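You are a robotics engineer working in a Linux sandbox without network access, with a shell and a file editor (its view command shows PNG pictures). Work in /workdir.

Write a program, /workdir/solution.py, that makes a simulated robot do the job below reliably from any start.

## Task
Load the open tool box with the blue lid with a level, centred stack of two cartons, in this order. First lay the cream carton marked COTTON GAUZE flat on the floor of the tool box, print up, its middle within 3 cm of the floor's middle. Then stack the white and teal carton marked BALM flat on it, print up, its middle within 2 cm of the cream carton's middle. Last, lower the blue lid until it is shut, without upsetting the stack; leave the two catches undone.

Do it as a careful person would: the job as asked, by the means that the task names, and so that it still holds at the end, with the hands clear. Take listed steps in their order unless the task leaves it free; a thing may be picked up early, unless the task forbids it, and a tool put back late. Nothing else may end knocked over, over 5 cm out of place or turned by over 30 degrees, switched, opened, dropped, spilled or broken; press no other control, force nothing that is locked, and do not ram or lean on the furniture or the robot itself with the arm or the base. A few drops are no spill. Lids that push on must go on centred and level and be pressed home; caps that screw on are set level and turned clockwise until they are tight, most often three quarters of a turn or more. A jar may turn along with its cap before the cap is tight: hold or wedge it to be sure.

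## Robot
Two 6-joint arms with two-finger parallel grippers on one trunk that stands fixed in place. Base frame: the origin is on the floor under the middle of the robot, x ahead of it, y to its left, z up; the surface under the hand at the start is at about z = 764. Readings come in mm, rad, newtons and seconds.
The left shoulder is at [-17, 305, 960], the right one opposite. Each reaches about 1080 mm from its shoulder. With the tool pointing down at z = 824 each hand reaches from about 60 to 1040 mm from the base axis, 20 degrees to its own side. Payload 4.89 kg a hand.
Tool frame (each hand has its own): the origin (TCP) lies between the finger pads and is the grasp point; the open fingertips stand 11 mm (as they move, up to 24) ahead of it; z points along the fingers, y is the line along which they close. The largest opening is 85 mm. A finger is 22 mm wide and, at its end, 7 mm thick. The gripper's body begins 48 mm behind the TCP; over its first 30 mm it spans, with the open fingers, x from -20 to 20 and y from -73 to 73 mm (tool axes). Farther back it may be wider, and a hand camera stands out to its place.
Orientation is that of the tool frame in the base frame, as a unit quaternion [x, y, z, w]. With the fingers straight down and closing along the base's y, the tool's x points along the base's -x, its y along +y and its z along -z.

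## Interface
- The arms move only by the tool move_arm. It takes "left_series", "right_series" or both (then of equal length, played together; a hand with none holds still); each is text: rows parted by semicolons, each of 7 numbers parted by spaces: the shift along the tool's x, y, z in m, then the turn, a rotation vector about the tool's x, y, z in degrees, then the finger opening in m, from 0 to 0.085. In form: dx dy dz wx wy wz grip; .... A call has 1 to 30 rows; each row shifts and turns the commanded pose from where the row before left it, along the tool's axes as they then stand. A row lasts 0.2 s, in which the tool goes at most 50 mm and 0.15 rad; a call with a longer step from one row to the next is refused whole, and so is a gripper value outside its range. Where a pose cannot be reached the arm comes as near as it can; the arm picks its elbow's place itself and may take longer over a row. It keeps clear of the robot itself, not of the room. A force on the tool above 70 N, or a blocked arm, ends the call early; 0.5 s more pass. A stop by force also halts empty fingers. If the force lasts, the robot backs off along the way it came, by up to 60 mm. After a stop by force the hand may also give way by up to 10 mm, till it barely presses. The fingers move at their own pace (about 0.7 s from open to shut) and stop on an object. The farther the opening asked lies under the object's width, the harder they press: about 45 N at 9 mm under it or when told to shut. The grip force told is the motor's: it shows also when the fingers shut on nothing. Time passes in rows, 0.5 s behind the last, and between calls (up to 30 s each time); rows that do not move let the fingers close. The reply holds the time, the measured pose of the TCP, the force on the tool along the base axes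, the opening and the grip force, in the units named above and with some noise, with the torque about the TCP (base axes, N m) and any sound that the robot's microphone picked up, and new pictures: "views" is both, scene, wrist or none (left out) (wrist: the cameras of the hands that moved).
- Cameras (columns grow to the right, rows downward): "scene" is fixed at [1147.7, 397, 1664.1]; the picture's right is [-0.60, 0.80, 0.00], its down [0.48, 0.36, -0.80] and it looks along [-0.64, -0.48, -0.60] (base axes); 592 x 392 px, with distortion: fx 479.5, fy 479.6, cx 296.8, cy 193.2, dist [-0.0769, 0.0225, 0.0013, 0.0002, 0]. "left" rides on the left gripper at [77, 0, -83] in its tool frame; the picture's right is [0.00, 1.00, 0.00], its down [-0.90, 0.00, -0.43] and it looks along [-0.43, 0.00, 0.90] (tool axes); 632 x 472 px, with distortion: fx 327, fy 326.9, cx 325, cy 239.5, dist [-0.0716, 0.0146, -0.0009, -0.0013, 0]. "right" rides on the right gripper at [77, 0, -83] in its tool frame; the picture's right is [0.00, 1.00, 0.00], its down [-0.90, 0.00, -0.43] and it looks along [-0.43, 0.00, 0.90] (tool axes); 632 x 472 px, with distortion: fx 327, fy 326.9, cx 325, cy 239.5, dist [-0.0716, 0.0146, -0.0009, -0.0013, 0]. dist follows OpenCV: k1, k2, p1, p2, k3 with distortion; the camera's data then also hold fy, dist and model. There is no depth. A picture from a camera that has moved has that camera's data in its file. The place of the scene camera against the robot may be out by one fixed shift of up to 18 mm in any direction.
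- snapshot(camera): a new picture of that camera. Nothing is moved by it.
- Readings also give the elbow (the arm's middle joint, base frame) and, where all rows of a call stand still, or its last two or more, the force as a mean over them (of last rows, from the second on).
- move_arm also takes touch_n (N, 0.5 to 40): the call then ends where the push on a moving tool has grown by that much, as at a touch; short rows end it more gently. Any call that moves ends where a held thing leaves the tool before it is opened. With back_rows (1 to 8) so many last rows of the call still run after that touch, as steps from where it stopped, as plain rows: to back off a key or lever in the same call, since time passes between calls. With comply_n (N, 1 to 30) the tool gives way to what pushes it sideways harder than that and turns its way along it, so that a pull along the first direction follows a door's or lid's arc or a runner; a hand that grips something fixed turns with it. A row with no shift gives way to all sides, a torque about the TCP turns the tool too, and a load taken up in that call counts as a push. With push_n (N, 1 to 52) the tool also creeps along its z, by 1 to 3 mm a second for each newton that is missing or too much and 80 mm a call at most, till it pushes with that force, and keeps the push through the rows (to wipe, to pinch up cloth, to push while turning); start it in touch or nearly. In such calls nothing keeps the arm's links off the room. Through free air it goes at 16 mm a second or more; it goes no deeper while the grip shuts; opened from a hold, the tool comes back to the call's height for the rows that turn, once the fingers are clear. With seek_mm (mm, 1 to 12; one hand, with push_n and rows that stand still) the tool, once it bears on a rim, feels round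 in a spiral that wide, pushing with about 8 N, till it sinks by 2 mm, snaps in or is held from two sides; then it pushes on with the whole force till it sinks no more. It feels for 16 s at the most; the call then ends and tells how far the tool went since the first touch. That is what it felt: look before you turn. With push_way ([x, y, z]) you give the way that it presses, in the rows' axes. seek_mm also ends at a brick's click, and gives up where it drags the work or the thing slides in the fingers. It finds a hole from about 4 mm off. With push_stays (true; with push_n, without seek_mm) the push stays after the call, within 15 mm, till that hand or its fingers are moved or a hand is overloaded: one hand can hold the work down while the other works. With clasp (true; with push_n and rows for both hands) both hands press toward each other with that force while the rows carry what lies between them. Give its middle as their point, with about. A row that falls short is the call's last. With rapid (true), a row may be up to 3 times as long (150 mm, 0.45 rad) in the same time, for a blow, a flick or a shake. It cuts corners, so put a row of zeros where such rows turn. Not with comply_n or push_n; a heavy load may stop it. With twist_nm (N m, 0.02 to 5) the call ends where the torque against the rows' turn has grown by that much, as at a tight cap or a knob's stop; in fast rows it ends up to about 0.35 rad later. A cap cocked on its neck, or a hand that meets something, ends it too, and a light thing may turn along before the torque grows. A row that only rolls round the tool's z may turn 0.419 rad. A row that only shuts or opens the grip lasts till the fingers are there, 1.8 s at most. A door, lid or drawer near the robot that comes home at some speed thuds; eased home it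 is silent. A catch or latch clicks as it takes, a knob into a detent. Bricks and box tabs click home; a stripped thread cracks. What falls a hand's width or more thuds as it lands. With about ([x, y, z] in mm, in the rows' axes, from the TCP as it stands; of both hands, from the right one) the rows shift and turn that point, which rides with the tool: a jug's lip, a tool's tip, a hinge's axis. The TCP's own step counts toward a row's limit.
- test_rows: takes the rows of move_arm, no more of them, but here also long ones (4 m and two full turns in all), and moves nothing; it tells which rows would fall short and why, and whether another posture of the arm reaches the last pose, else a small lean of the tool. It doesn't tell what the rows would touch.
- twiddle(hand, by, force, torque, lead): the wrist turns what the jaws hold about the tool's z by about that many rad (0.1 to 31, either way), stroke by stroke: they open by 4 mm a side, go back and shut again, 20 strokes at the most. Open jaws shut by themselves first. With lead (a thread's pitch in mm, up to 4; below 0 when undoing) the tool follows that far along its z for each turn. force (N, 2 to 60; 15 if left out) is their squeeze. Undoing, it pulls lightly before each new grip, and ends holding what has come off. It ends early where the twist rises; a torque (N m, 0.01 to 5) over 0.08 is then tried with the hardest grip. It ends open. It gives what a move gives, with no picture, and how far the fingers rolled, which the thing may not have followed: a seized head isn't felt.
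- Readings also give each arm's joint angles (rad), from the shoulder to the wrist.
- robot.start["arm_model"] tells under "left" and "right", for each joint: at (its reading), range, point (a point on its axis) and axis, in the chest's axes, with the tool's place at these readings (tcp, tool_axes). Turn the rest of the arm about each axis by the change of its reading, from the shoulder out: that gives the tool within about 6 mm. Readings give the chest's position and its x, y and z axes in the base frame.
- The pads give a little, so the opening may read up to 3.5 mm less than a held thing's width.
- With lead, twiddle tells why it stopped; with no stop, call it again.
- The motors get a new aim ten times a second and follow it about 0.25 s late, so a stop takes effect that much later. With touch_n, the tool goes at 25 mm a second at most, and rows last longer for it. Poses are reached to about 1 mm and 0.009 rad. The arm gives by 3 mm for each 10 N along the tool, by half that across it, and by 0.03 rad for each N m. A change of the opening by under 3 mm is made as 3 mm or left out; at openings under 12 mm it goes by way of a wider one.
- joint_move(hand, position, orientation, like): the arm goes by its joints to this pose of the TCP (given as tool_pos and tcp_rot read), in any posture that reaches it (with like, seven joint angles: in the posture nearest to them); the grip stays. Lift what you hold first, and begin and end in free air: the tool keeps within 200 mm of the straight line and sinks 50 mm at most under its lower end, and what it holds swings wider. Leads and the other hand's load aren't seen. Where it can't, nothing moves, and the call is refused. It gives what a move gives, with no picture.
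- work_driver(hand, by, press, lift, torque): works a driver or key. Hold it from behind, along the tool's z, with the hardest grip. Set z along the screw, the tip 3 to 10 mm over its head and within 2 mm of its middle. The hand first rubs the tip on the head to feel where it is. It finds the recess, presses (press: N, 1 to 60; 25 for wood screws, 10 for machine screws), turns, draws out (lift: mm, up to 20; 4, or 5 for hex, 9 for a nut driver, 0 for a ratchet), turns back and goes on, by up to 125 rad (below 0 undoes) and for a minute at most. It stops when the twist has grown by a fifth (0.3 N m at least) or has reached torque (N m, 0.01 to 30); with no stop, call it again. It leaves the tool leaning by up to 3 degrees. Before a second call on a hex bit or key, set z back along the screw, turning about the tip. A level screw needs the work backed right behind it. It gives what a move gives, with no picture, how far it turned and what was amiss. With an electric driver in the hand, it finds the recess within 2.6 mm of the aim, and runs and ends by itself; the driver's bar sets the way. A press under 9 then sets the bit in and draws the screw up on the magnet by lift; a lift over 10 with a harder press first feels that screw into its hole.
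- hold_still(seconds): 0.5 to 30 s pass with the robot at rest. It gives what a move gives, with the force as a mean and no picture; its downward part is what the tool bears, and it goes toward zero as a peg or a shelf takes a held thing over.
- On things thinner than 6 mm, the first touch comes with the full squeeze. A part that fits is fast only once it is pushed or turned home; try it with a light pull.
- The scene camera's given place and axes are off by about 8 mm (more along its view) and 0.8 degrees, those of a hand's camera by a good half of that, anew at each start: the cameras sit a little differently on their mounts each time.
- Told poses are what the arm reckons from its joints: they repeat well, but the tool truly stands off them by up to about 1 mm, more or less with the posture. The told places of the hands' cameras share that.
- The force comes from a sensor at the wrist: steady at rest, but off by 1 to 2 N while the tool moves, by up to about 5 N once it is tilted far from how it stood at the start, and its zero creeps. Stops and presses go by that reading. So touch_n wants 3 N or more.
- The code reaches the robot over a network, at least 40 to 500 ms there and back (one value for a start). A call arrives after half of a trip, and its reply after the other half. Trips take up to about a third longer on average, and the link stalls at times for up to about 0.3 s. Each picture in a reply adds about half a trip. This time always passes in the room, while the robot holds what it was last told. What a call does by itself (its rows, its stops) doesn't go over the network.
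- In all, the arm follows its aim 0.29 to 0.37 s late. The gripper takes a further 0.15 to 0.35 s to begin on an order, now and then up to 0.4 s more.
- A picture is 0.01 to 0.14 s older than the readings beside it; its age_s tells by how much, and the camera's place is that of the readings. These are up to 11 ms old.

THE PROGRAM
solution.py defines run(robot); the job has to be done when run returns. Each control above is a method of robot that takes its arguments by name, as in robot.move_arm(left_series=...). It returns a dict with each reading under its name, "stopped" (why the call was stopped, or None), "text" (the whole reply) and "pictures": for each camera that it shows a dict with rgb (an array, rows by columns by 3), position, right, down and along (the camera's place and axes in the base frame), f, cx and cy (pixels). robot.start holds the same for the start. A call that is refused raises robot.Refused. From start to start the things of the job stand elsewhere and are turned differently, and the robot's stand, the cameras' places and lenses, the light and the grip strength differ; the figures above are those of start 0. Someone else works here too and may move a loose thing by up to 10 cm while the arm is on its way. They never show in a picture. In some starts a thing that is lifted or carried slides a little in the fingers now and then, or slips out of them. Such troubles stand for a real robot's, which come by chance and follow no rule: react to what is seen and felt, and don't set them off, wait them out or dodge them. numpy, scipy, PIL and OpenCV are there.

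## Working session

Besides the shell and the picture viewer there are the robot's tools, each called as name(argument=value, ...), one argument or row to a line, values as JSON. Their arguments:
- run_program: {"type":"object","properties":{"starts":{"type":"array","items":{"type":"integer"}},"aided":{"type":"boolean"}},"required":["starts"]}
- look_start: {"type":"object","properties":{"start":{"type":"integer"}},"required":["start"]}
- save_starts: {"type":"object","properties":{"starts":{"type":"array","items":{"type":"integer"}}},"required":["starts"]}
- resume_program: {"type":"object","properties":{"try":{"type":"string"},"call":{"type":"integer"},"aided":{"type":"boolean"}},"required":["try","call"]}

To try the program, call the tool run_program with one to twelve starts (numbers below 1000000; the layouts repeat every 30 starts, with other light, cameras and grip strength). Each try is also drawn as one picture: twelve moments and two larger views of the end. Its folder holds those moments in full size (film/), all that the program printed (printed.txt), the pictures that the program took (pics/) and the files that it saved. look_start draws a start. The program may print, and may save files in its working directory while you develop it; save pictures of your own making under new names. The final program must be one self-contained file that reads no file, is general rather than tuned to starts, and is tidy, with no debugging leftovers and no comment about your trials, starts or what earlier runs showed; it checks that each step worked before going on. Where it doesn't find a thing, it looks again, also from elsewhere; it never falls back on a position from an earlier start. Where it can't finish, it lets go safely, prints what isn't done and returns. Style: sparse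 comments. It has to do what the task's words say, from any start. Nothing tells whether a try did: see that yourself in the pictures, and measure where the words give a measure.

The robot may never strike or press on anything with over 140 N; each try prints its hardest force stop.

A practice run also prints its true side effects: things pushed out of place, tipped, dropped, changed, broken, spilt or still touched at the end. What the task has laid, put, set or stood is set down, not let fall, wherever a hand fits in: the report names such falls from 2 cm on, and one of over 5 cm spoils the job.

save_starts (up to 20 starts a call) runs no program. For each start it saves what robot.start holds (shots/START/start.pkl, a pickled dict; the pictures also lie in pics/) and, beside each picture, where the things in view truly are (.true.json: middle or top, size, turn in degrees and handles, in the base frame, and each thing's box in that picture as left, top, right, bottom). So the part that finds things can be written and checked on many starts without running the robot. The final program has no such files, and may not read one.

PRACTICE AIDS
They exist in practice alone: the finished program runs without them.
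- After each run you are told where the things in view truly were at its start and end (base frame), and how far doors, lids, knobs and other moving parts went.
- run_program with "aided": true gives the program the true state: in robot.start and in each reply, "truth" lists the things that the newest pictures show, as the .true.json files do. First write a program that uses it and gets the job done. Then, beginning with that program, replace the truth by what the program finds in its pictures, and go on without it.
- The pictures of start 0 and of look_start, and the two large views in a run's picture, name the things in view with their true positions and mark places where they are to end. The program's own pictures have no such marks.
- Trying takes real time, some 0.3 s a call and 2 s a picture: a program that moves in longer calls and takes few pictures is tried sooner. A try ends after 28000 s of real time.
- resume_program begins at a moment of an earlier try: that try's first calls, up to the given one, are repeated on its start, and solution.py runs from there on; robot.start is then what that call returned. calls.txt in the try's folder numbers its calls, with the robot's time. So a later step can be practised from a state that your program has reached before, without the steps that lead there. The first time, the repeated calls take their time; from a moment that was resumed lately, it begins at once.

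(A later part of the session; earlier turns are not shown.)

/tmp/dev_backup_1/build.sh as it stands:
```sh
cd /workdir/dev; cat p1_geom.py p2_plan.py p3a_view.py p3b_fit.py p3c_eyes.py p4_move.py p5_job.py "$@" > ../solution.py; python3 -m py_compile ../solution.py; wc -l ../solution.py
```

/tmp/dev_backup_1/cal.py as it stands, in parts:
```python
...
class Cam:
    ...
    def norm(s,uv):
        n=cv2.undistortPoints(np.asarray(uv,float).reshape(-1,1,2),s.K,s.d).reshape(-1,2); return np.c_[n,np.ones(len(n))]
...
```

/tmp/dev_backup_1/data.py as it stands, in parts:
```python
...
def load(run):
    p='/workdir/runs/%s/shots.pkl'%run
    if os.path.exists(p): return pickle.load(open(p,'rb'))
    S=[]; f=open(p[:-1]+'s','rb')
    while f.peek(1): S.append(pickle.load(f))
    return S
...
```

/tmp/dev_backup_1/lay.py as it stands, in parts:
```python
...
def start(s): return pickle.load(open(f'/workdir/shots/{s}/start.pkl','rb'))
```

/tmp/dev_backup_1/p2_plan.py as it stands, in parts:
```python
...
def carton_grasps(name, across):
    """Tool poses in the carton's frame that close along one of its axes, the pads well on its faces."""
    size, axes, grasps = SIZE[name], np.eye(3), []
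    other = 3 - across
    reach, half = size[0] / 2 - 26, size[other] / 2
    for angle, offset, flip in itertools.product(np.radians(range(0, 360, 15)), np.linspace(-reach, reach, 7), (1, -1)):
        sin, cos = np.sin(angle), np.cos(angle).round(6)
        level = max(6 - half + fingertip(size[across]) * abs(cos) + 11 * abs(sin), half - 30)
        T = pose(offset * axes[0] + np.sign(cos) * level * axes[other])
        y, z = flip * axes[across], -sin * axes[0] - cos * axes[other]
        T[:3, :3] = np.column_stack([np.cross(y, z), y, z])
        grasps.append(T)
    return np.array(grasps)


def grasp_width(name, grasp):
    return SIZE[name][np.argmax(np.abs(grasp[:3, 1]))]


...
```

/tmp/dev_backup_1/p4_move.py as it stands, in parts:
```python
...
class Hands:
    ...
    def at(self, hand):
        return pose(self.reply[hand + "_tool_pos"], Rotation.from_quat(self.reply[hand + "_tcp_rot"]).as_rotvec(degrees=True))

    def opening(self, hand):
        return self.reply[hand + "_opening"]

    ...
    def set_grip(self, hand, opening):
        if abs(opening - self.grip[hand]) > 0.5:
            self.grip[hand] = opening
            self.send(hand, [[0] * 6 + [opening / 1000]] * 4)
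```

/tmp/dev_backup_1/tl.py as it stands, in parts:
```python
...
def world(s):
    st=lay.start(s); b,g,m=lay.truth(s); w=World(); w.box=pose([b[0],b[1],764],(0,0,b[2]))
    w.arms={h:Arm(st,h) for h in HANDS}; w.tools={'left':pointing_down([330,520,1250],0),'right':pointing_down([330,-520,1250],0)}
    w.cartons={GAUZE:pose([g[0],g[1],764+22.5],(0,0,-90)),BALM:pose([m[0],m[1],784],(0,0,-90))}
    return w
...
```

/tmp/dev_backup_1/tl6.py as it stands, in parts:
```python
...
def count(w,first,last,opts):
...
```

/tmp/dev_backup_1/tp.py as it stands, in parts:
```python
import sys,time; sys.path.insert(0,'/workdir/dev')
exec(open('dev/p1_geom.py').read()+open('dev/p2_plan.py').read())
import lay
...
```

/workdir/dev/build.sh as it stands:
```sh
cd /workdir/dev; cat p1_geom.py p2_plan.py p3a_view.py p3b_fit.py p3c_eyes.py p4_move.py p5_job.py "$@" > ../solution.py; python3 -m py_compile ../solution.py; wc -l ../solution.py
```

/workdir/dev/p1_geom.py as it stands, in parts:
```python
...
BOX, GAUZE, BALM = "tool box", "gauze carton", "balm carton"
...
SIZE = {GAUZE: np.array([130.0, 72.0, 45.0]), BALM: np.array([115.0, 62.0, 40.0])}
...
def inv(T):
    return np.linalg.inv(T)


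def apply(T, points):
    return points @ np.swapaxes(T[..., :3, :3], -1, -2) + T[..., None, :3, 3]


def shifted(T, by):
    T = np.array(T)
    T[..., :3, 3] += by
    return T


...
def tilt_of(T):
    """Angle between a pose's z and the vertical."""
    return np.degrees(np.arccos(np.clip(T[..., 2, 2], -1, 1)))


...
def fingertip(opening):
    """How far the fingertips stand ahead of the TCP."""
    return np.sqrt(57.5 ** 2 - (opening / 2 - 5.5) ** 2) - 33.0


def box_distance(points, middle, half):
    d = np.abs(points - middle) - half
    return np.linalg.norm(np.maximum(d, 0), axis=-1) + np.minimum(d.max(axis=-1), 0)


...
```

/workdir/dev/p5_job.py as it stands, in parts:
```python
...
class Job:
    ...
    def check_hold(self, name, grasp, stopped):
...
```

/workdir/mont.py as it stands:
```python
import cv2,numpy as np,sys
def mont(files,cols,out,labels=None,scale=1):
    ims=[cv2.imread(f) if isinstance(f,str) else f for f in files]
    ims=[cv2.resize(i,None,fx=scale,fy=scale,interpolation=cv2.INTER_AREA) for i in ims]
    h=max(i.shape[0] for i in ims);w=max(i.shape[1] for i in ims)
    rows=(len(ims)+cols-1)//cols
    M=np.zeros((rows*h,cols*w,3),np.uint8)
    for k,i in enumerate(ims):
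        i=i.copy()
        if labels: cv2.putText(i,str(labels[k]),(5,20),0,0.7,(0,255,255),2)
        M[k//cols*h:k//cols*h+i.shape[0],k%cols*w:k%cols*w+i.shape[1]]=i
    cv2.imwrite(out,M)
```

run_program(
  starts=[0,1,2,3,4,5,7,10,12,18],
  aided=true,
)

```text
start 0: the program ran to its end; ended at 210 s after 75 calls; force stops 0; side effects: none; picture: runs/021_start0/film.png
truly, at the start (base frame, mm): gauze box middle [273.0, 6.0, 786.0], turned -90.0 degrees; tool box top [684.0, -231.0, 768.0], turned 169.0 degrees; balm box middle [265.0, 250.0, 784.0], turned -90.0 degrees; tool box lid middle [651.0, -403.0, 983.0], turned to 105.0 degrees (shut 0.0, open 105.0); right tool box catch middle [599.0, -78.0, 855.0], turned to 100.0 degrees (shut 0.0, open 100.0)
truly, at the end (base frame, mm): gauze box middle [684.0, -232.0, 790.0], turned -11.0 degrees; balm box middle [683.0, -232.0, 833.0], turned 169.0 degrees; tool box lid middle [651.0, -403.0, 983.0], turned to 105.0 degrees (shut 0.0, open 105.0)
truly, parts that move: tool box lid turns from 0 (shut) to 105 (open) degrees: 105 at the start, 105 to 105 on the way, 105 at the end; right tool box catch turns from 0 (shut) to 100 (open) degrees: 100 at the start, 100 to 100 on the way, 100 at the end; left tool box catch turns from 0 (shut) to 100 (open) degrees: 100 at the start, 100 to 100 on the way, 100 at the end; spray bottle trigger turns from 0 (shut) to 20 (open) degrees: -0 at the start, -0 to -0 on the way, -0 at the end
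#14 find gauz (array([ 684., -231.,  791.]), 'print', 0)
moved gauz final
t 118+3.6 stopped in row 14 (left hand): the held  [342. 163. 968.] ['heard: thud']
DROP balm [ 155. -122.  197.]
Looking again: the balm carton slipped out of the fingers
#19 find balm (array([305., 209., 784.]), 'print', 0)
#25 find balm (array([ 683., -231.,  833.]), 'print', 0)
moved balm final
Done.

start 1: the program ran to its end; ended at 243 s after 90 calls; force stops 0; side effects: none; picture: runs/021_start1/film.png
truly, at the start (base frame, mm): gauze box middle [437.0, 80.0, 786.0], turned -90.0 degrees; tool box top [757.0, -94.0, 768.0], turned 178.0 degrees; balm box middle [292.0, 37.0, 784.0], turned -90.0 degrees; tool box lid middle [752.0, -269.0, 983.0], turned to 105.0 degrees (shut 0.0, open 105.0); right tool box catch middle [649.0, 43.0, 855.0], turned to 100.0 degrees (shut 0.0, open 100.0)
truly, at the end (base frame, mm): gauze box middle [756.0, -96.0, 790.0], turned 179.0 degrees; balm box middle [755.0, -96.0, 833.0], turned 179.0 degrees; tool box lid middle [752.0, -269.0, 983.0], turned to 105.0 degrees (shut 0.0, open 105.0)
truly, parts that move: tool box lid turns from 0 (shut) to 105 (open) degrees: 105 at the start, 105 to 105 on the way, 105 at the end; right tool box catch turns from 0 (shut) to 100 (open) degrees: 100 at the start, 100 to 100 on the way, 100 at the end; left tool box catch turns from 0 (shut) to 100 (open) degrees: 100 at the start, 100 to 100 on the way, 100 at the end; spray bottle trigger turns from 0 (shut) to 20 (open) degrees: -0 at the start, -0 to -0 on the way, -0 at the end
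t 64+2.1  [709. -67. 968.] ['heard: thud']
DROP gauz [ 49. -25. 205.]
Looking again: the gauze carton slipped out of the fingers
#13 find gauz (array([709., -75., 790.]), 'print', 0)
t 95+2.5 stopped in row 6 (left hand): the held t [677. -98. 906.] 
Looking again: the gauze carton slipped out of the fingers
#18 find gauz (array([707., -77., 790.]), 'print', 0)
#24 find gauz (array([757., -95., 790.]), 'print', 0)
moved gauz final
#30 find balm (array([757., -96., 833.]), 'print', 0)
moved balm final
Done.

start 2: the program ran to its end; ended at 208 s after 74 calls; force stops 0; side effects: none; picture: runs/021_start2/film.png
truly, at the start (base frame, mm): gauze box middle [419.0, -19.0, 786.0], turned -90.0 degrees; tool box top [750.0, -90.0, 768.0], turned 180.0 degrees; balm box middle [339.0, 25.0, 784.0], turned -90.0 degrees; tool box lid middle [750.0, -265.0, 983.0], turned to 105.0 degrees (shut 0.0, open 105.0)
truly, at the end (base frame, mm): gauze box middle [746.0, -91.0, 790.0], turned 180.0 degrees; balm box middle [745.0, -91.0, 833.0], turned 0.0 degrees; tool box lid middle [750.0, -265.0, 983.0], turned to 105.0 degrees (shut 0.0, open 105.0)
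truly, parts that move: tool box lid turns from 0 (shut) to 105 (open) degrees: 105 at the start, 105 to 105 on the way, 105 at the end; right tool box catch turns from 0 (shut) to 100 (open) degrees: 100 at the start, 100 to 100 on the way, 100 at the end; left tool box catch turns from 0 (shut) to 100 (open) degrees: 100 at the start, 100 to 100 on the way, 100 at the end; spray bottle trigger turns from 0 (shut) to 20 (open) degrees: -0 at the start, -0 to -0 on the way, -0 at the end
#14 find gauz (array([748., -90., 791.]), 'print', 0)
moved gauz final
DROP balm [230. -64. 199.]
Looking again: the balm carton slipped out of the fingers
#19 find balm (array([498., -70., 822.]), 'end', 90)
#25 find balm (array([746., -92., 834.]), 'print', 0)
moved balm final
Done.

start 3: the program ran to its end; ended at 574 s after 186 calls; force stops 0; side effects: none; picture: runs/021_start3/film.png
truly, at the start (base frame, mm): gauze box middle [360.0, -74.0, 786.0], turned -90.0 degrees; tool box top [654.0, 9.0, 768.0], turned 172.0 degrees; balm box middle [436.0, 424.0, 784.0], turned -90.0 degrees; tool box lid middle [629.0, -164.0, 983.0], turned to 105.0 degrees (shut 0.0, open 105.0); right tool box catch middle [562.0, 158.0, 855.0], turned to 100.0 degrees (shut 0.0, open 100.0)
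truly, at the end (base frame, mm): gauze box middle [654.0, 8.0, 790.0], turned -8.0 degrees; balm box middle [654.0, 7.0, 833.0], turned -8.0 degrees; tool box lid middle [629.0, -164.0, 983.0], turned to 105.0 degrees (shut 0.0, open 105.0)
truly, parts that move: tool box lid turns from 0 (shut) to 105 (open) degrees: 105 at the start, 105 to 105 on the way, 105 at the end; right tool box catch turns from 0 (shut) to 100 (open) degrees: 100 at the start, 100 to 100 on the way, 100 at the end; left tool box catch turns from 0 (shut) to 100 (open) degrees: 100 at the start, 100 to 100 on the way, 100 at the end; spray bottle trigger turns from 0 (shut) to 20 (open) degrees: -0 at the start, -0 to -0 on the way, -0 at the end
#14 find gauz (array([656.,   6., 792.]), 'print', 0)
moved gauz final
DROP balm [  96. -135.  199.]
Looking again: the balm carton slipped out of the fingers
#19 find balm (array([683., 170., 785.]), 'back', 180)
t 176+4.0 stopped in row 16 (left hand): the held  [350. 247. 909.] ['heard: thud']
Looking again: the balm carton slipped out of the fingers
#24 find balm (array([251., 181., 784.]), 'back', 180)
t 227+3.4 stopped in row 14 (left hand): the held  [329. 230. 906.] 
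Looking again: the balm carton slipped out of the fingers
#29 find balm None
#29 lean balm (array([220., 144., 800.]), 'back', 163)
#35 find balm (array([339., 238., 821.]), 'end', 90)
moved balm 
t 351+3.1 stopped in row 12 (left hand): the held  [339. 240. 938.] 
Looking again: the balm carton slipped out of the fingers
#40 find balm (array([338., 238., 821.]), 'end', 90)
Looking again: the fingers closed to 68 mm at the balm carton
#45 find balm (array([337., 238., 822.]), 'end', 90)
#51 find balm (array([327., 149., 821.]), 'end', 90)
moved balm 
Looking again: no room for the fingers at the balm carton
#55 find balm (array([327., 149., 822.]), 'end', 90)
#61 find balm (array([655.,   5., 835.]), 'print', 0)
moved balm final
Done.

start 4: the program ran to its end; ended at 289 s after 103 calls; force stops 0; side effects: balm box was dropped, not set down; picture: runs/021_start4/film.png
truly, at the start (base frame, mm): gauze box middle [280.0, 192.0, 786.0], turned -90.0 degrees; tool box top [580.0, -11.0, 768.0], turned 180.0 degrees; balm box middle [266.0, 46.0, 784.0], turned -90.0 degrees; tool box lid middle [580.0, -186.0, 983.0], turned to 105.0 degrees (shut 0.0, open 105.0); right tool box catch middle [468.0, 124.0, 855.0], turned to 100.0 degrees (shut 0.0, open 100.0)
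truly, at the end (base frame, mm): gauze box middle [582.0, -11.0, 790.0], turned 179.0 degrees; balm box middle [581.0, -11.0, 833.0], turned 179.0 degrees; tool box lid middle [580.0, -186.0, 983.0], turned to 105.0 degrees (shut 0.0, open 105.0)
truly, parts that move: tool box lid turns from 0 (shut) to 105 (open) degrees: 105 at the start, 105 to 105 on the way, 105 at the end; right tool box catch turns from 0 (shut) to 100 (open) degrees: 100 at the start, 100 to 100 on the way, 100 at the end; left tool box catch turns from 0 (shut) to 100 (open) degrees: 100 at the start, 100 to 100 on the way, 100 at the end; spray bottle trigger turns from 0 (shut) to 20 (open) degrees: -0 at the start, -0 to -0 on the way, -0 at the end
#14 find gauz (array([579., -12., 792.]), 'print', 0)
moved gauz final
t 111+2.0 stopped in row 7 (left hand): the held t [264.  48. 911.] 
DROP balm [197. -35. 199.]
Looking again: the balm carton slipped out of the fingers
#19 find balm (array([264.,  49., 785.]), 'print', 0)
t 153+6.1 stopped in row 25 (left hand): the held  [578. -11. 968.] ['heard: thud']
Looking again: the balm carton slipped out of the fingers
#24 find balm (array([551.,  -6., 835.]), 'print', 0)
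t 199+2.6 stopped in row 10 (left hand): the held  [572. -10. 968.] 
Looking again: the balm carton slipped out of the fingers
#29 find balm (array([566., -23., 835.]), 'print', 0)
#35 find balm (array([580., -11., 835.]), 'print', 0)
moved balm final
Done.

start 5: the program ran to its end; ended at 1562 s after 509 calls; force stops 0; side effects: balm box tipped; picture: runs/021_start5/film.png
truly, at the start (base frame, mm): gauze box middle [443.0, -105.0, 786.0], turned -90.0 degrees; balm box middle [288.0, 302.0, 784.0], turned -90.0 degrees; tool box lid middle [488.0, -34.0, 983.0], turned to 105.0 degrees (shut 0.0, open 105.0)
truly, at the end (base frame, mm): gauze box middle [662.0, -49.0, 790.0], turned 176.0 degrees; balm box middle [330.0, 92.0, 795.0], turned 45.0 degrees; tool box lid middle [489.0, -36.0, 983.0], turned to 105.0 degrees (shut 0.0, open 105.0)
truly, parts that move: tool box lid turns from 0 (shut) to 105 (open) degrees: 105 at the start, 105 to 105 on the way, 105 at the end; left tool box catch turns from 0 (shut) to 100 (open) degrees: 100 at the start, 100 to 100 on the way, 100 at the end; right tool box catch turns from 0 (shut) to 100 (open) degrees: 100 at the start, 100 to 100 on the way, 100 at the end; spray bottle trigger turns from 0 (shut) to 20 (open) degrees: -0 at the start, -0 to -0 on the way, -0 at the end
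 the fingers closed to 46 mm at the balm carton
#53 find balm (array([352., 139., 795.]), 'side', 90)
Looking again: the fingers closed to 51 mm at the balm carton
#58 find balm (array([352., 140., 795.]), 'side', 91)
Looking again: the fingers closed to 50 mm at the balm carton
#63 find balm (array([353., 140., 796.]), 'side', 90)
Looking again: the fingers closed to 46 mm at the balm carton
#68 find balm (array([354., 139., 796.]), 'side', 90)
Looking again: the fingers closed to 47 mm at the balm carton
#73 find balm (array([354., 139., 796.]), 'side', 90)
Looking again: the fingers closed to 51 mm at the balm carton
#78 find balm (array([353., 140., 795.]), 'side', 90)
#84 find balm (array([327.,  25., 795.]), 'side', 90)
moved balm 
Looking again: the fingers closed to 50 mm at the balm carton
#89 find balm (array([326.,  27., 795.]), 'side', 90)
Looking again: the fingers closed to 50 mm at the balm carton
#94 find balm (array([328.,  26., 795.]), 'side', 90)
Looking again: the fingers closed to 46 mm at the balm carton
#99 find balm (array([327.,  27., 795.]), 'side', 90)
Looking again: the fingers closed to 46 mm at the balm carton
#104 find balm (array([329.,  25., 795.]), 'side', 90)
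#110 find balm (array([310., -41., 795.]), 'side', 90)
moved balm 
Looking again: the fingers closed to 50 mm at the balm carton
#115 find balm (array([310., -40., 795.]), 'side', 90)
Looking again: the fingers closed to 48 mm at the balm carton
#120 find balm (array([311., -41., 795.]), 'side', 90)
Looking again: the fingers closed to 50 mm at the balm carton
#125 find balm (array([312., -40., 795.]), 'side', 90)
Looking again: the fingers closed to 45 mm at the balm carton
#130 find balm (array([311., -39., 795.]), 'side', 90)
Looking again: the fingers closed to 43 mm at the balm carton
#135 find balm (array([312., -40., 795.]), 'side', 90)
Looking again: the fingers closed to 46 mm at the balm carton
#140 find balm (array([314., -40., 795.]), 'side', 90)
Looking again: the fingers closed to 52 mm at the balm carton
#145 find balm (array([314., -40., 795.]), 'side', 90)
Looking again: the fingers closed to 45 mm at the balm carton
#150 find balm (array([316., -40., 796.]), 'side', 90)
#156 find balm (array([331.,  91., 795.]), 'side', 90)
moved balm 
Looking again: the fingers closed to 52 mm at the balm carton
#161 find balm (array([330.,  92., 795.]), 'side', 90)
Giving up: too many tries failed
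Not done: the balm carton is not in its place; the lid is not shut

start 7: the program ran to its end; ended at 1598 s after 569 calls; force stops 1, the hardest at 70 N; side effects: gauze box tipped; picture: runs/021_start7/film.png
truly, at the start (base frame, mm): gauze box middle [266.0, 218.0, 786.0], turned -90.0 degrees; tool box top [751.0, -74.0, 768.0], turned 175.0 degrees; balm box middle [346.0, 299.0, 784.0], turned -90.0 degrees; tool box lid middle [737.0, -248.0, 983.0], turned to 105.0 degrees (shut 0.0, open 105.0)
truly, at the end (base frame, mm): gauze box middle [378.0, -26.0, 800.0], turned 0.0 degrees; tool box top [751.0, -74.0, 768.0], turned 175.0 degrees; balm box middle [346.0, 299.0, 784.0], turned -90.0 degrees; tool box lid middle [737.0, -248.0, 983.0], turned to 105.0 degrees (shut 0.0, open 105.0)
truly, parts that move: tool box lid turns from 0 (shut) to 105 (open) degrees: 105 at the start, 105 to 105 on the way, 105 at the end; right tool box catch turns from 0 (shut) to 100 (open) degrees: 100 at the start, 100 to 100 on the way, 100 at the end; left tool box catch turns from 0 (shut) to 100 (open) degrees: 100 at the start, 100 to 100 on the way, 100 at the end; spray bottle trigger turns from 0 (shut) to 20 (open) degrees: -0 at the start, -0 to -0 on the way, -0 at the end
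ton
#18 find gauz (array([725., -52., 804.]), 'side', 90)
Looking again: the fingers closed to 55 mm at the gauze carton
#23 find gauz (array([726., -52., 804.]), 'side', 90)
#29 find gauz (array([403., -15., 800.]), 'side', 90)
moved gauz 
Looking again: the fingers closed to 52 mm at the gauze carton
#34 find gauz (array([403., -15., 800.]), 'side', 90)
Looking again: the fingers closed to 52 mm at the gauze carton
#39 find gauz (array([404., -14., 800.]), 'side', 90)
Looking again: the fingers closed to 54 mm at the gauze carton
#44 find gauz (array([403., -13., 800.]), 'side', 90)
Looking again: the fingers closed to 56 mm at the gauze carton
#49 find gauz (array([407., -14., 800.]), 'side', 90)
#55 find gauz (array([399., -16., 800.]), 'other side', 90)
moved gauz 
#61 find gauz (array([401., -14., 800.]), 'side', 90)
moved gauz 
#67 find gauz (array([401., -12., 800.]), 'other side', 90)
moved gauz 
#73 find gauz (array([398., -12., 800.]), 'side', 90)
moved gauz 
#79 find gauz (array([398., -12., 800.]), 'other side', 90)
moved gauz 
#85 find gauz (array([397., -13., 800.]), 'other side', 90)
moved gauz 
#91 find gauz (array([397., -12., 800.]), 'side', 90)
moved gauz 
#97 find gauz (array([397., -13., 800.]), 'other side', 90)
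moved gauz 
#103 find gauz (array([397., -13., 800.]), 'other side', 90)
moved gauz 
#109 find gauz (array([397., -13., 800.]), 'side', 90)
moved gauz 
#115 find gauz (array([397., -13., 800.]), 'other side', 90)
moved gauz 
#121 find gauz (array([396., -13., 800.]), 'other side', 90)
moved gauz 
#127 find gauz (array([397., -12., 800.]), 'side', 90)
moved gauz 
#133 find gauz (array([397., -12., 800.]), 'other side', 90)
moved gauz 
#139 find gauz (array([397., -12., 800.]), 'other side', 90)
moved gauz 
#145 find gauz (array([398., -13., 800.]), 'other side', 90)
moved gauz 
#151 find gauz (array([399., -13., 800.]), 'side', 90)
moved gauz 
#157 find gauz (array([399., -13., 800.]), 'other side', 90)
moved gauz 
#163 find gauz (array([398., -13., 800.]), 'other side', 90)
moved gauz 
#169 find gauz (array([400., -12., 800.]), 'side', 90)
moved gauz 
t 1528+1.9 stopped in row 1 (left hand): the force  [398. -14. 805.] 
Looking again: the fingers closed to 47 mm at the gauze carton
#174 find gauz (array([400., -13., 800.]), 'side', 90)
#178 find gauz (array([379., -25., 800.]), 'side', 90)
Giving up: too many tries failed
Not done: the gauze carton is not in its place; the balm carton is not in its place; the lid is not shut

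start 10: the program ran to its end; ended at 422 s after 141 calls; force stops 0; side effects: none; picture: runs/021_start10/film.png
truly, at the start (base frame, mm): gauze box middle [369.0, 71.0, 786.0], turned -90.0 degrees; tool box top [696.0, -51.0, 768.0], turned -23.0 degrees; balm box middle [328.0, 240.0, 784.0], turned -90.0 degrees; tool box lid middle [765.0, 109.0, 983.0], turned to 105.0 degrees (shut 0.0, open 105.0); left tool box catch middle [540.0, -131.0, 855.0], turned to 100.0 degrees (shut 0.0, open 100.0)
truly, at the end (base frame, mm): gauze box middle [696.0, -50.0, 790.0], turned 157.0 degrees; tool box top [696.0, -51.0, 768.0], turned -23.0 degrees; balm box middle [694.0, -49.0, 833.0], turned 157.0 degrees; tool box lid middle [765.0, 109.0, 983.0], turned to 105.0 degrees (shut 0.0, open 105.0)
truly, parts that move: tool box lid turns from 0 (shut) to 105 (open) degrees: 105 at the start, 105 to 105 on the way, 105 at the end; left tool box catch turns from 0 (shut) to 100 (open) degrees: 100 at the start, 100 to 100 on the way, 100 at the end; right tool box catch turns from 0 (shut) to 100 (open) degrees: 100 at the start, 100 to 100 on the way, 100 at the end
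#14 find gauz (array([696., -50., 791.]), 'print', 0)
moved gauz final
DROP balm [-158.   16.  314.]
Looking again: the balm carton slipped out of the fingers
#19 find balm (array([624.,  42., 826.]), 'end', 90)
Looking again: the fingers closed to 46 mm at the balm carton
#24 find balm (array([623.,  42., 826.]), 'end', 90)
Looking again: the fingers closed to 48 mm at the balm carton
#29 find balm (array([624.,  44., 827.]), 'end', 90)
#33 find balm (array([624.,  22., 826.]), 'end', 90)
#39 find balm (array([325., -57., 821.]), 'end', 90)
moved balm 
#45 find balm (array([694., -50., 834.]), 'print', 0)
moved balm final
Done.

start 12: the program ran to its end; ended at 1433 s after 483 calls; force stops 0; side effects: balm box tipped; picture: runs/021_start12/film.png
truly, at the start (base frame, mm): gauze box middle [283.0, -55.0, 786.0], turned -90.0 degrees; tool box top [614.0, -35.0, 768.0], turned -169.0 degrees; balm box middle [352.0, 380.0, 784.0], turned -90.0 degrees; tool box lid middle [649.0, -206.0, 983.0], turned to 105.0 degrees (shut 0.0, open 105.0)
truly, at the end (base frame, mm): gauze box middle [614.0, -36.0, 790.0], turned 11.0 degrees; balm box middle [312.0, 169.0, 795.0], turned 45.0 degrees; tool box lid middle [649.0, -206.0, 983.0], turned to 105.0 degrees (shut 0.0, open 105.0)
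truly, parts that move: tool box lid turns from 0 (shut) to 105 (open) degrees: 105 at the start, 105 to 105 on the way, 105 at the end; right tool box catch turns from 0 (shut) to 100 (open) degrees: 100 at the start, 100 to 100 on the way, 100 at the end; left tool box catch turns from 0 (shut) to 100 (open) degrees: 100 at the start, 100 to 100 on the way, 100 at the end; spray bottle trigger turns from 0 (shut) to 20 (open) degrees: -0 at the start, -0 to -0 on the way, -0 at the end
again: the fingers closed to 52 mm at the balm carton
#53 find balm (array([517., 189., 795.]), 'side', 90)
Looking again: the hand met something on its way to the balm carton
#57 find balm (array([517., 189., 795.]), 'side', 90)
Looking again: the fingers closed to 52 mm at the balm carton
#62 find balm (array([517., 190., 795.]), 'side', 90)
#66 find balm (array([470., 189., 795.]), 'side', 90)
Looking again: the fingers closed to 47 mm at the balm carton
#71 find balm (array([471., 191., 795.]), 'side', 90)
Looking again: the fingers closed to 49 mm at the balm carton
#76 find balm (array([471., 191., 795.]), 'side', 90)
Looking again: the fingers closed to 48 mm at the balm carton
#81 find balm (array([472., 191., 795.]), 'side', 90)
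Looking again: the fingers closed to 49 mm at the balm carton
#86 find balm (array([473., 193., 795.]), 'side', 90)
Looking again: the fingers closed to 50 mm at the balm carton
#91 find balm (array([474., 193., 795.]), 'side', 90)
#97 find balm (array([397., 208., 795.]), 'side', 90)
moved balm 
Looking again: the fingers closed to 46 mm at the balm carton
#102 find balm (array([398., 209., 795.]), 'side', 90)
Looking again: the fingers closed to 49 mm at the balm carton
#107 find balm (array([397., 208., 795.]), 'side', 90)
Looking again: the fingers closed to 48 mm at the balm carton
#112 find balm (array([399., 209., 795.]), 'side', 90)
Looking again: the fingers closed to 51 mm at the balm carton
#117 find balm (array([397., 208., 795.]), 'side', 90)
Looking again: the fingers closed to 44 mm at the balm carton
#122 find balm (array([397., 210., 795.]), 'side', 90)
Looking again: the fingers closed to 52 mm at the balm carton
#127 find balm (array([396., 209., 795.]), 'side', 90)
Looking again: the fingers closed to 50 mm at the balm carton
#132 find balm (array([397., 210., 795.]), 'side', 90)
#138 find balm (array([314., 171., 795.]), 'side', 90)
moved balm 
Looking again: the fingers closed to 50 mm at the balm carton
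#143 find balm (array([315., 171., 795.]), 'side', 90)
Looking again: the fingers closed to 51 mm at the balm carton
#148 find balm (array([314., 171., 795.]), 'side', 90)
Looking again: the fingers closed to 52 mm at the balm carton
#153 find balm (array([314., 171., 795.]), 'side', 90)
Looking again: the fingers closed to 52 mm at the balm carton
#158 find balm (array([313., 170., 795.]), 'side', 90)
Giving up: too many tries failed
Not done: the balm carton is not in its place; the lid is not shut

start 18: the program ran to its end; ended at 1452 s after 498 calls; force stops 0; side effects: gauze box tipped; picture: runs/021_start18/film.png
truly, at the start (base frame, mm): gauze box middle [444.0, -26.0, 786.0], turned -90.0 degrees; tool box top [836.0, -108.0, 768.0], turned 172.0 degrees; balm box middle [342.0, 250.0, 784.0], turned -90.0 degrees; tool box lid middle [810.0, -281.0, 983.0], turned to 105.0 degrees (shut 0.0, open 105.0); right tool box catch middle [745.0, 41.0, 855.0], turned to 100.0 degrees (shut 0.0, open 100.0)
truly, at the end (base frame, mm): gauze box middle [478.0, -65.0, 800.0], turned -135.0 degrees; tool box top [836.0, -108.0, 768.0], turned 172.0 degrees; balm box middle [342.0, 250.0, 784.0], turned -90.0 degrees; tool box lid middle [810.0, -281.0, 983.0], turned to 105.0 degrees (shut 0.0, open 105.0)
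truly, parts that move: tool box lid turns from 0 (shut) to 105 (open) degrees: 105 at the start, 105 to 105 on the way, 105 at the end; right tool box catch turns from 0 (shut) to 100 (open) degrees: 100 at the start, 100 to 100 on the way, 100 at the end; left tool box catch turns from 0 (shut) to 100 (open) degrees: 100 at the start, 100 to 100 on the way, 100 at the end; spray bottle trigger turns from 0 (shut) to 20 (open) degrees: -0 at the start, -0 to -0 on the way, -0 at the end
t the gauze carton
#57 find gauz (array([549.,  18., 800.]), 'other side', 90)
Looking again: the fingers closed to 52 mm at the gauze carton
#62 find gauz (array([550.,  17., 800.]), 'other side', 90)
Looking again: the fingers closed to 52 mm at the gauze carton
#67 find gauz (array([551.,  17., 800.]), 'other side', 90)
Looking again: the fingers closed to 58 mm at the gauze carton
#72 find gauz (array([549.,  16., 800.]), 'other side', 90)
Looking again: the fingers closed to 52 mm at the gauze carton
#77 find gauz (array([548.,  15., 800.]), 'other side', 90)
#83 find gauz (array([483., -65., 800.]), 'other side', 90)
moved gauz 
Looking again: the fingers closed to 53 mm at the gauze carton
#88 find gauz (array([483., -66., 799.]), 'other side', 90)
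Looking again: the fingers closed to 53 mm at the gauze carton
#93 find gauz (array([483., -66., 800.]), 'other side', 90)
Looking again: the fingers closed to 58 mm at the gauze carton
#98 find gauz (array([481., -68., 800.]), 'other side', 90)
Looking again: the fingers closed to 53 mm at the gauze carton
#103 find gauz (array([483., -64., 799.]), 'other side', 90)
Looking again: the fingers closed to 52 mm at the gauze carton
#108 find gauz (array([483., -65., 800.]), 'other side', 90)
#114 find gauz (array([482., -64., 800.]), 'other side', 90)
moved gauz 
#120 find gauz (array([481., -65., 800.]), 'other side', 90)
moved gauz 
t 1072+1.8 stopped in row 7 (left hand): the held t [480. -64. 890.] 
Looking again: the gauze carton slipped out of the fingers
#125 find gauz (array([480., -64., 800.]), 'other side', 90)
Looking again: the fingers closed to 53 mm at the gauze carton
#130 find gauz (array([481., -64., 800.]), 'other side', 90)
Looking again: the fingers closed to 54 mm at the gauze carton
#135 find gauz (array([481., -65., 800.]), 'other side', 90)
Looking again: the fingers closed to 58 mm at the gauze carton
#140 find gauz (array([478., -65., 799.]), 'other side', 90)
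Looking again: the fingers closed to 52 mm at the gauze carton
#145 find gauz (array([479., -66., 800.]), 'other side', 90)
Looking again: the fingers closed to 52 mm at the gauze carton
#150 find gauz (array([478., -67., 799.]), 'other side', 90)
#156 find gauz (array([477., -66., 800.]), 'other side', 90)
moved gauz 
#162 find gauz (array([477., -66., 800.]), 'other side', 90)
moved gauz 
Giving up: too many tries failed
Not done: the gauze carton is not in its place; the balm carton is not in its place; the lid is not shut
```

```bash
cd /workdir/dev; cat > td.py <<'E'
exec(open('data.py').read())
import re
rows=[]
for d in sorted(glob.glob('/workdir/runs/021_*')+glob.glob('/workdir/runs/020_*')+glob.glob('/workdir/runs/016_*')):
    run=os.path.basename(d); f=open(d+'/shots.pks','rb'); S=[]
    while f.peek(1):
        s=pickle.load(f); s.pop('pic'); s.pop('bare'); S.append(s)
    txt=open(d+'/printed.txt').read()
    fails={int(m[1])-4:int(m[0]) for m in re.findall(r'closed to (\d+) mm.*\n#(\d+) ',txt)}
    for i,s in enumerate(S[:-1]):
        if s['tag'].endswith('grip/confirm') and S[i-1]['tag'].endswith('grip/confirm'):
            n=min(s['cartons'],key=lambda n:np.linalg.norm(s['cartons'][n][:3,3]-s['tool'][:3,3]))
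            g=inv(s['cartons'][n])@s['tool']; w=grasp_width(n,g)
            P=np.array([(x,0,z) for x in np.arange(-20,20.1,1) for z in np.arange(-70,25,1.)]); ins=box_distance(apply(g,P),0,SIZE[n]/2)<0
            dep=[-P[ins&(np.abs(P[:,0])<=a),2].min(initial=25) for a in (0,7,11,15,20)]
            o=fails.get(i, S[i+1]['opening'] if S[i+1]['tag'].endswith('set_down') else None)
            if o: rows.append((w,*dep,round(180-tilt_of(s['tool'])),round(o-w,1)))
import collections
C=collections.defaultdict(list)
for r in rows: C[(r[0],)+tuple(int(round(x/2)*2) for x in r[1:6])].append(r[-1])
for k in sorted(C): print(k,len(C[k]),min(C[k]),max(C[k]))
E
python3 td.py
```

```text
(np.float64(40.0), 28, 28, 28, 28, 28) 4 -0.8 0.7
(np.float64(40.0), 28, 32, 36, 36, 36) 3 3.0 5.0
(np.float64(40.0), 30, 30, 30, 30, 30) 1 0.9 0.9
(np.float64(40.0), 30, 34, 36, 36, 36) 1 6.0 6.0
(np.float64(40.0), 32, 32, 32, 32, 32) 1 1.0 1.0
(np.float64(40.0), 32, 36, 38, 40, 44) 1 7.0 7.0
(np.float64(40.0), 32, 36, 40, 40, 44) 1 5.0 5.0
(np.float64(40.0), 32, 36, 40, 42, 44) 4 6.0 10.0
(np.float64(40.0), 32, 38, 40, 42, 44) 1 10.0 10.0
(np.float64(40.0), 34, 38, 40, 42, 44) 8 6.0 11.0
(np.float64(40.0), 34, 38, 40, 44, 44) 5 8.0 12.0
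(np.float64(40.0), 34, 38, 40, 44, 46) 5 9.0 12.0
(np.float64(40.0), 36, 36, 36, 36, 36) 1 2.4 2.4
(np.float64(40.0), 36, 38, 40, 40, 40) 1 6.0 6.0
(np.float64(40.0), 36, 40, 40, 40, 40) 1 8.0 8.0
(np.float64(40.0), 36, 40, 40, 44, 44) 3 8.0 12.0
(np.float64(40.0), 36, 40, 40, 44, 46) 6 6.0 12.0
(np.float64(40.0), 36, 40, 40, 44, 48) 1 10.0 10.0
(np.float64(45.0), 28, 28, 28, 28, 28) 13 -0.5 0.6
(np.float64(45.0), 28, 30, 30, 30, 30) 2 -0.2 0.6
(np.float64(45.0), 28, 32, 36, 36, 36) 3 6.0 7.0
(np.float64(45.0), 30, 30, 30, 30, 30) 9 0.1 2.0
(np.float64(45.0), 30, 34, 36, 38, 38) 1 7.0 7.0
(np.float64(45.0), 30, 36, 36, 36, 36) 1 7.0 7.0
(np.float64(45.0), 32, 32, 32, 32, 32) 3 0.1 0.6
(np.float64(45.0), 32, 36, 40, 42, 44) 7 6.0 9.0
(np.float64(45.0), 32, 38, 40, 42, 44) 1 7.0 7.0
(np.float64(45.0), 34, 38, 40, 42, 44) 5 7.0 14.0
(np.float64(45.0), 34, 38, 40, 44, 44) 6 7.0 13.0
(np.float64(45.0), 34, 38, 40, 44, 46) 1 8.0 8.0
(np.float64(45.0), 36, 40, 40, 44, 46) 1 7.0 7.0
(np.float64(45.0), 36, 40, 42, 44, 46) 1 10.0 10.0
(np.float64(62.0), 12, 14, 16, 16, 16) 1 -0.9 -0.9
(np.float64(62.0), 12, 16, 16, 16, 18) 1 -0.8 -0.8
(np.float64(62.0), 12, 16, 20, 22, 24) 1 -0.8 -0.8
(np.float64(62.0), 14, 16, 16, 18, 20) 5 -0.9 -0.8
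(np.float64(62.0), 14, 18, 20, 22, 24) 1 -0.4 -0.4
(np.float64(62.0), 16, 16, 16, 16, 16) 13 -1.2 -0.4
(np.float64(62.0), 16, 16, 18, 20, 20) 2 -0.9 -0.8
(np.float64(62.0), 16, 24, 28, 32, 36) 1 -0.8 -0.8
(np.float64(62.0), 18, 24, 28, 32, 38) 3 -0.8 -0.4
(np.float64(62.0), 20, 26, 30, 36, 40) 1 -0.8 -0.8
(np.float64(62.0), 20, 28, 32, 36, 40) 1 -0.8 -0.8
(np.float64(62.0), 28, 28, 28, 28, 28) 1 -0.8 -0.8
(np.float64(62.0), 36, 36, 36, 36, 36) 1 6.0 6.0
(np.float64(72.0), 20, 22, 24, 24, 26) 1 -1.3 -1.3
(np.float64(72.0), 20, 24, 24, 24, 26) 1 -0.7 -0.7
(np.float64(72.0), 20, 24, 24, 24, 28) 2 -1.2 -0.8
(np.float64(72.0), 22, 22, 22, 22, 22) 3 -1.2 -0.8
(np.float64(72.0), 22, 22, 22, 22, 24) 1 -1.1 -1.1
(np.float64(72.0), 22, 24, 24, 24, 24) 1 -0.8 -0.8
(np.float64(72.0), 22, 24, 24, 26, 28) 6 -1.3 -0.7
(np.float64(72.0), 22, 28, 28, 32, 34) 2 -0.9 -0.9
(np.float64(72.0), 24, 24, 24, 24, 24) 13 -1.3 -0.6
(np.float64(72.0), 24, 24, 26, 28, 28) 1 -1.3 -1.3
```

```bash
cd /workdir/dev; python3 - <<'E'
def sub(f,a,b):
    s=open(f).read(); assert s.count(a)==1,(f,a,s.count(a)); open(f,'w').write(s.replace(a,b))
f='p2_plan.py'
sub(f,'''    reach, half = size[0] / 2 - 26, size[other] / 2
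''','''    reach, half = size[0] / 2 - 26, size[other] / 2
    throat = np.array([(x, 0, -26) for x in range(-12, 13, 6)])  # deeper in, the fingers' links are in the way
''')
sub(f,'''        level = max(6 - half + fingertip(size[across]) * abs(cos) + 11 * abs(sin), half - 30)
''','''        level = 6 - half + fingertip(size[across]) * abs(cos) + 11 * abs(sin)
''')
sub(f,'''        grasps.append(T)
''','''        while box_distance(apply(T, throat), 0, size / 2).min() < 0:
            T = shifted(T, -z)
        if box_distance(T[:3, 3], 0, size / 2) < -6:
            grasps.append(T)
''')
E
cat tp.py | head -30; cd ..; python3 dev/tp.py 2>&1 | tail -32
```

```text
import sys,time; sys.path.insert(0,'/workdir/dev')
exec(open('dev/p1_geom.py').read()+open('dev/p2_plan.py').read())
import lay
def world(s):
    st=lay.start(s); b,g,m=lay.truth(s); w=World(); w.box=pose([b[0],b[1],764],(0,0,b[2]))
    w.arms={h:Arm(st,h) for h in HANDS}; w.bare[40:250,150:520]=True; w.resting={'left':pointing_down([300,560,1250],0),'right':pointing_down([300,-560,1250],0)}
    w.cartons={GAUZE:pose([g[0],g[1],764+22.5],(0,0,-90)),BALM:pose([m[0],m[1],784],(0,0,-90))}
    return w
def show(w,n,r):
    if r is None: return 'NONE'
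    h,G,goal=r; o=release_opening(grasp_width(n,G))
    return '%s tilt %3.0f off %3.0f yaw %4.0f room %2.0f/%2.0f'%(h[0],np.degrees(np.arcsin(-G[2,0])),G[0,3],rotvec(inv(w.box)@goal)[2],w.room(h,(w.cartons[n]@G)[None],o,n)[0],w.room(h,(goal@G)[None],o,n)[0])
if __name__=='__main__':
  for s in range(30):
    w=world(s); t=time.time()
    goals=final_goals(w,GAUZE)
    r=next(transfers(w,GAUZE,goals,[]),None); o=show(w,GAUZE,r)
    w.cartons[GAUZE]=r[2] if r else goals[0][0]
    r=next(transfers(w,BALM,final_goals(w,BALM),[]),None)
    print(s,o,'|',show(w,BALM,r),'%.1f'%(time.time()-t))
0 l tilt -15 off   0 yaw   -0 room 12/13 | l tilt -15 off   0 yaw   -0 room 16/13 0.5
1 l tilt  -0 off   0 yaw   -0 room 12/13 | l tilt  -0 off   0 yaw -180 room 16/12 0.3
2 l tilt  -0 off  39 yaw    0 room 12/13 | l tilt  -0 off   0 yaw    0 room 16/12 0.2
3 l tilt  15 off   0 yaw    0 room  7/13 | l tilt  -0 off   0 yaw  180 room 16/12 0.9
4 l tilt  -0 off   0 yaw    0 room 12/13 | l tilt  -0 off   0 yaw    0 room 16/12 0.3
5 NONE | l tilt -15 off   0 yaw    0 room 16/ 5 1.3
6 l tilt  -0 off   0 yaw   -0 room 12/13 | l tilt  -0 off   0 yaw   -0 room 16/12 0.7
7 l tilt  -0 off   0 yaw    0 room 12/13 | l tilt  -0 off   0 yaw    0 room 16/12 0.2
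8 l tilt  -0 off   0 yaw    0 room 12/13 | l tilt  -0 off   0 yaw    0 room 16/12 0.7
9 l tilt  15 off   0 yaw  180 room 12/13 | l tilt  15 off   0 yaw  180 room 16/13 0.3
10 r tilt  -0 off   0 yaw   -0 room 12/13 | r tilt  -0 off   0 yaw   -0 room 16/12 0.7
11 l tilt  -0 off   0 yaw    0 room 12/13 | l tilt  -0 off   0 yaw    0 room 16/12 0.3
12 l tilt  -0 off   0 yaw    0 room 12/13 | l tilt  -0 off   0 yaw    0 room 16/12 0.3
13 l tilt  -0 off   0 yaw    0 room 12/13 | l tilt  -0 off   0 yaw    0 room 16/12 0.7
14 l tilt  -0 off   0 yaw    0 room 12/13 | l tilt  -0 off   0 yaw    0 room 16/12 0.3
15 l tilt  -0 off   0 yaw    0 room 12/13 | l tilt  -0 off   0 yaw    0 room 16/12 0.3
16 l tilt -15 off   0 yaw    0 room 12/13 | l tilt -15 off   0 yaw    0 room 16/13 0.3
17 l tilt  -0 off   0 yaw   -0 room 12/13 | l tilt -15 off  10 yaw   -0 room 16/13 0.3
18 l tilt -15 off   0 yaw    0 room 12/13 | l tilt  15 off   0 yaw  180 room 16/13 0.3
19 l tilt  -0 off   0 yaw    0 room 12/13 | l tilt  -0 off   0 yaw    0 room 16/12 0.7
20 l tilt -30 off  15 yaw   -0 room  9/13 | l tilt  -0 off   0 yaw   -0 room 16/12 0.7
21 r tilt  -0 off   0 yaw   -0 room 12/13 | r tilt  -0 off   0 yaw   -0 room 16/12 0.8
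22 l tilt -15 off   0 yaw    0 room 12/13 | l tilt -15 off   0 yaw    0 room 16/13 0.7
23 l tilt  -0 off   0 yaw   -0 room 12/13 | l tilt  -0 off   0 yaw   -0 room 16/12 0.8
24 l tilt  -0 off   0 yaw    0 room 12/13 | l tilt  -0 off   0 yaw    0 room 16/12 0.7
25 l tilt  -0 off   0 yaw    0 room 12/13 | l tilt  -0 off   0 yaw    0 room 16/12 0.3
26 l tilt -15 off  26 yaw    0 room  9/13 | l tilt -15 off   0 yaw    0 room 16/13 0.3
27 l tilt -30 off  15 yaw   -0 room 12/13 | l tilt -30 off  10 yaw   -0 room 14/13 1.1
28 l tilt  -0 off   0 yaw    0 room 12/13 | l tilt  -0 off   0 yaw    0 room 16/12 0.3
29 l tilt  15 off -13 yaw  180 room  8/13 | l tilt  -0 off   0 yaw    0 room 16/12 0.8
```

```bash
cd /workdir/dev; cat > exp.py <<'E'
_carry=Job.carry; ST={'drop':True,'again':True}
def mode(self): return 'A' if self.robot.start['truth'] and abs(self.world.box[1,3]+231)<20 else 'B'
def carry(self,name,grasp,first,goal):
    r=_carry(self,name,grasp,first,goal)
    if name==BALM and mode(self)=='B' and ST['drop']:
        ST['drop']=False; self.hands.set_grip(self.hand,85); print('DROP'); self.check_hold(name,grasp,None)
Job.carry=carry
_rel=Job.release
def rel(self,o,a):
    print('release at',self.hands.at(self.hand)[:3,3].round(1),'opening',self.hands.opening(self.hand)); return _rel(self,o,a)
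Job.release=rel
def shut(self):
    if mode(self)=='A' and ST['again']: ST['again']=False; self.laid.discard(BALM)
    else: self.shut=True
Job.shut_lid=shut
E
sh build.sh dbg.py exp.py
```

```text
1637 ../solution.py
```

run_program(
  starts=[0,8],
  aided=true,
)

```text
start 0: the program ran to its end; ended at 220 s after 77 calls; force stops 0; side effects: none; picture: runs/022_start0/film.png
truly, at the start (base frame, mm): gauze box middle [273.0, 6.0, 786.0], turned -90.0 degrees; tool box top [684.0, -231.0, 768.0], turned 169.0 degrees; balm box middle [265.0, 250.0, 784.0], turned -90.0 degrees; tool box lid middle [651.0, -403.0, 983.0], turned to 105.0 degrees (shut 0.0, open 105.0); right tool box catch middle [599.0, -78.0, 855.0], turned to 100.0 degrees (shut 0.0, open 100.0)
truly, at the end (base frame, mm): gauze box middle [683.0, -233.0, 790.0], turned -11.0 degrees; balm box middle [683.0, -233.0, 833.0], turned 169.0 degrees; tool box lid middle [651.0, -403.0, 983.0], turned to 105.0 degrees (shut 0.0, open 105.0)
truly, parts that move: tool box lid turns from 0 (shut) to 105 (open) degrees: 105 at the start, 105 to 105 on the way, 105 at the end; right tool box catch turns from 0 (shut) to 100 (open) degrees: 100 at the start, 100 to 100 on the way, 100 at the end; left tool box catch turns from 0 (shut) to 100 (open) degrees: 100 at the start, 100 to 100 on the way, 100 at the end; spray bottle trigger turns from 0 (shut) to 20 (open) degrees: -0 at the start, -0 to -0 on the way, -0 at the end
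release at [ 680.2 -232.4  802.3] opening 70.9
#14 find gauz (array([ 684., -232.,  791.]), 'print', 0)
moved gauz final
release at [ 685.6 -232.9  854.9] opening 61.2
#20 find balm (array([ 683., -231.,  833.]), 'print', 0)
moved balm final
release at [ 682.3 -232.9  845.1] opening 61.2
#26 find balm (array([ 683., -232.,  834.]), 'print', 0)
moved balm final
Done.

start 8: the program ran to its end; ended at 392 s after 138 calls; force stops 0; side effects: balm box was dropped, not set down; picture: runs/022_start8/film.png
truly, at the start (base frame, mm): gauze box middle [461.0, -60.0, 786.0], turned -90.0 degrees; tool box top [750.0, -40.0, 768.0], turned 180.0 degrees; balm box middle [267.0, 209.0, 784.0], turned -90.0 degrees; tool box lid middle [750.0, -215.0, 983.0], turned to 105.0 degrees (shut 0.0, open 105.0)
truly, at the end (base frame, mm): gauze box middle [748.0, -39.0, 790.0], turned 180.0 degrees; balm box middle [747.0, -40.0, 833.0], turned 180.0 degrees; tool box lid middle [750.0, -215.0, 983.0], turned to 105.0 degrees (shut 0.0, open 105.0)
truly, parts that move: tool box lid turns from 0 (shut) to 105 (open) degrees: 105 at the start, 105 to 105 on the way, 105 at the end; right tool box catch turns from 0 (shut) to 100 (open) degrees: 100 at the start, 100 to 100 on the way, 100 at the end; left tool box catch turns from 0 (shut) to 100 (open) degrees: 100 at the start, 100 to 100 on the way, 100 at the end; spray bottle trigger turns from 0 (shut) to 20 (open) degrees: -0 at the start, -0 to -0 on the way, -0 at the end
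release at [749.5 -39.3 791.1] opening 70.7
#14 find gauz (array([747., -41., 790.]), 'print', 0)
moved gauz final
t 128+2.3  [748. -41. 967.] ['heard: thud']
DROP
Looking again: the balm carton slipped out of the fingers
#19 find balm (array([748., -26., 833.]), 'print', 0)
release at [727.2 -37.9 876.5] opening 20.0
#23 find balm (array([727., -37., 834.]), 'print', 0)
release at [347.2 -57.  789. ] opening 61.2
#29 find balm (array([347., -59., 784.]), 'print', 0)
moved balm 
release at [749.7 -40.9 836.9] opening 20.9
#33 find gauz (array([748., -43., 790.]), 'print', 0)
release at [749.9 -39.1 792.7] opening 70.7
#39 find gauz (array([747., -41., 790.]), 'print', 0)
moved gauz final
release at [746.8 -40.  836.5] opening 61.2
#45 find balm (array([746., -41., 833.]), 'print', 0)
moved balm final
Done.
```

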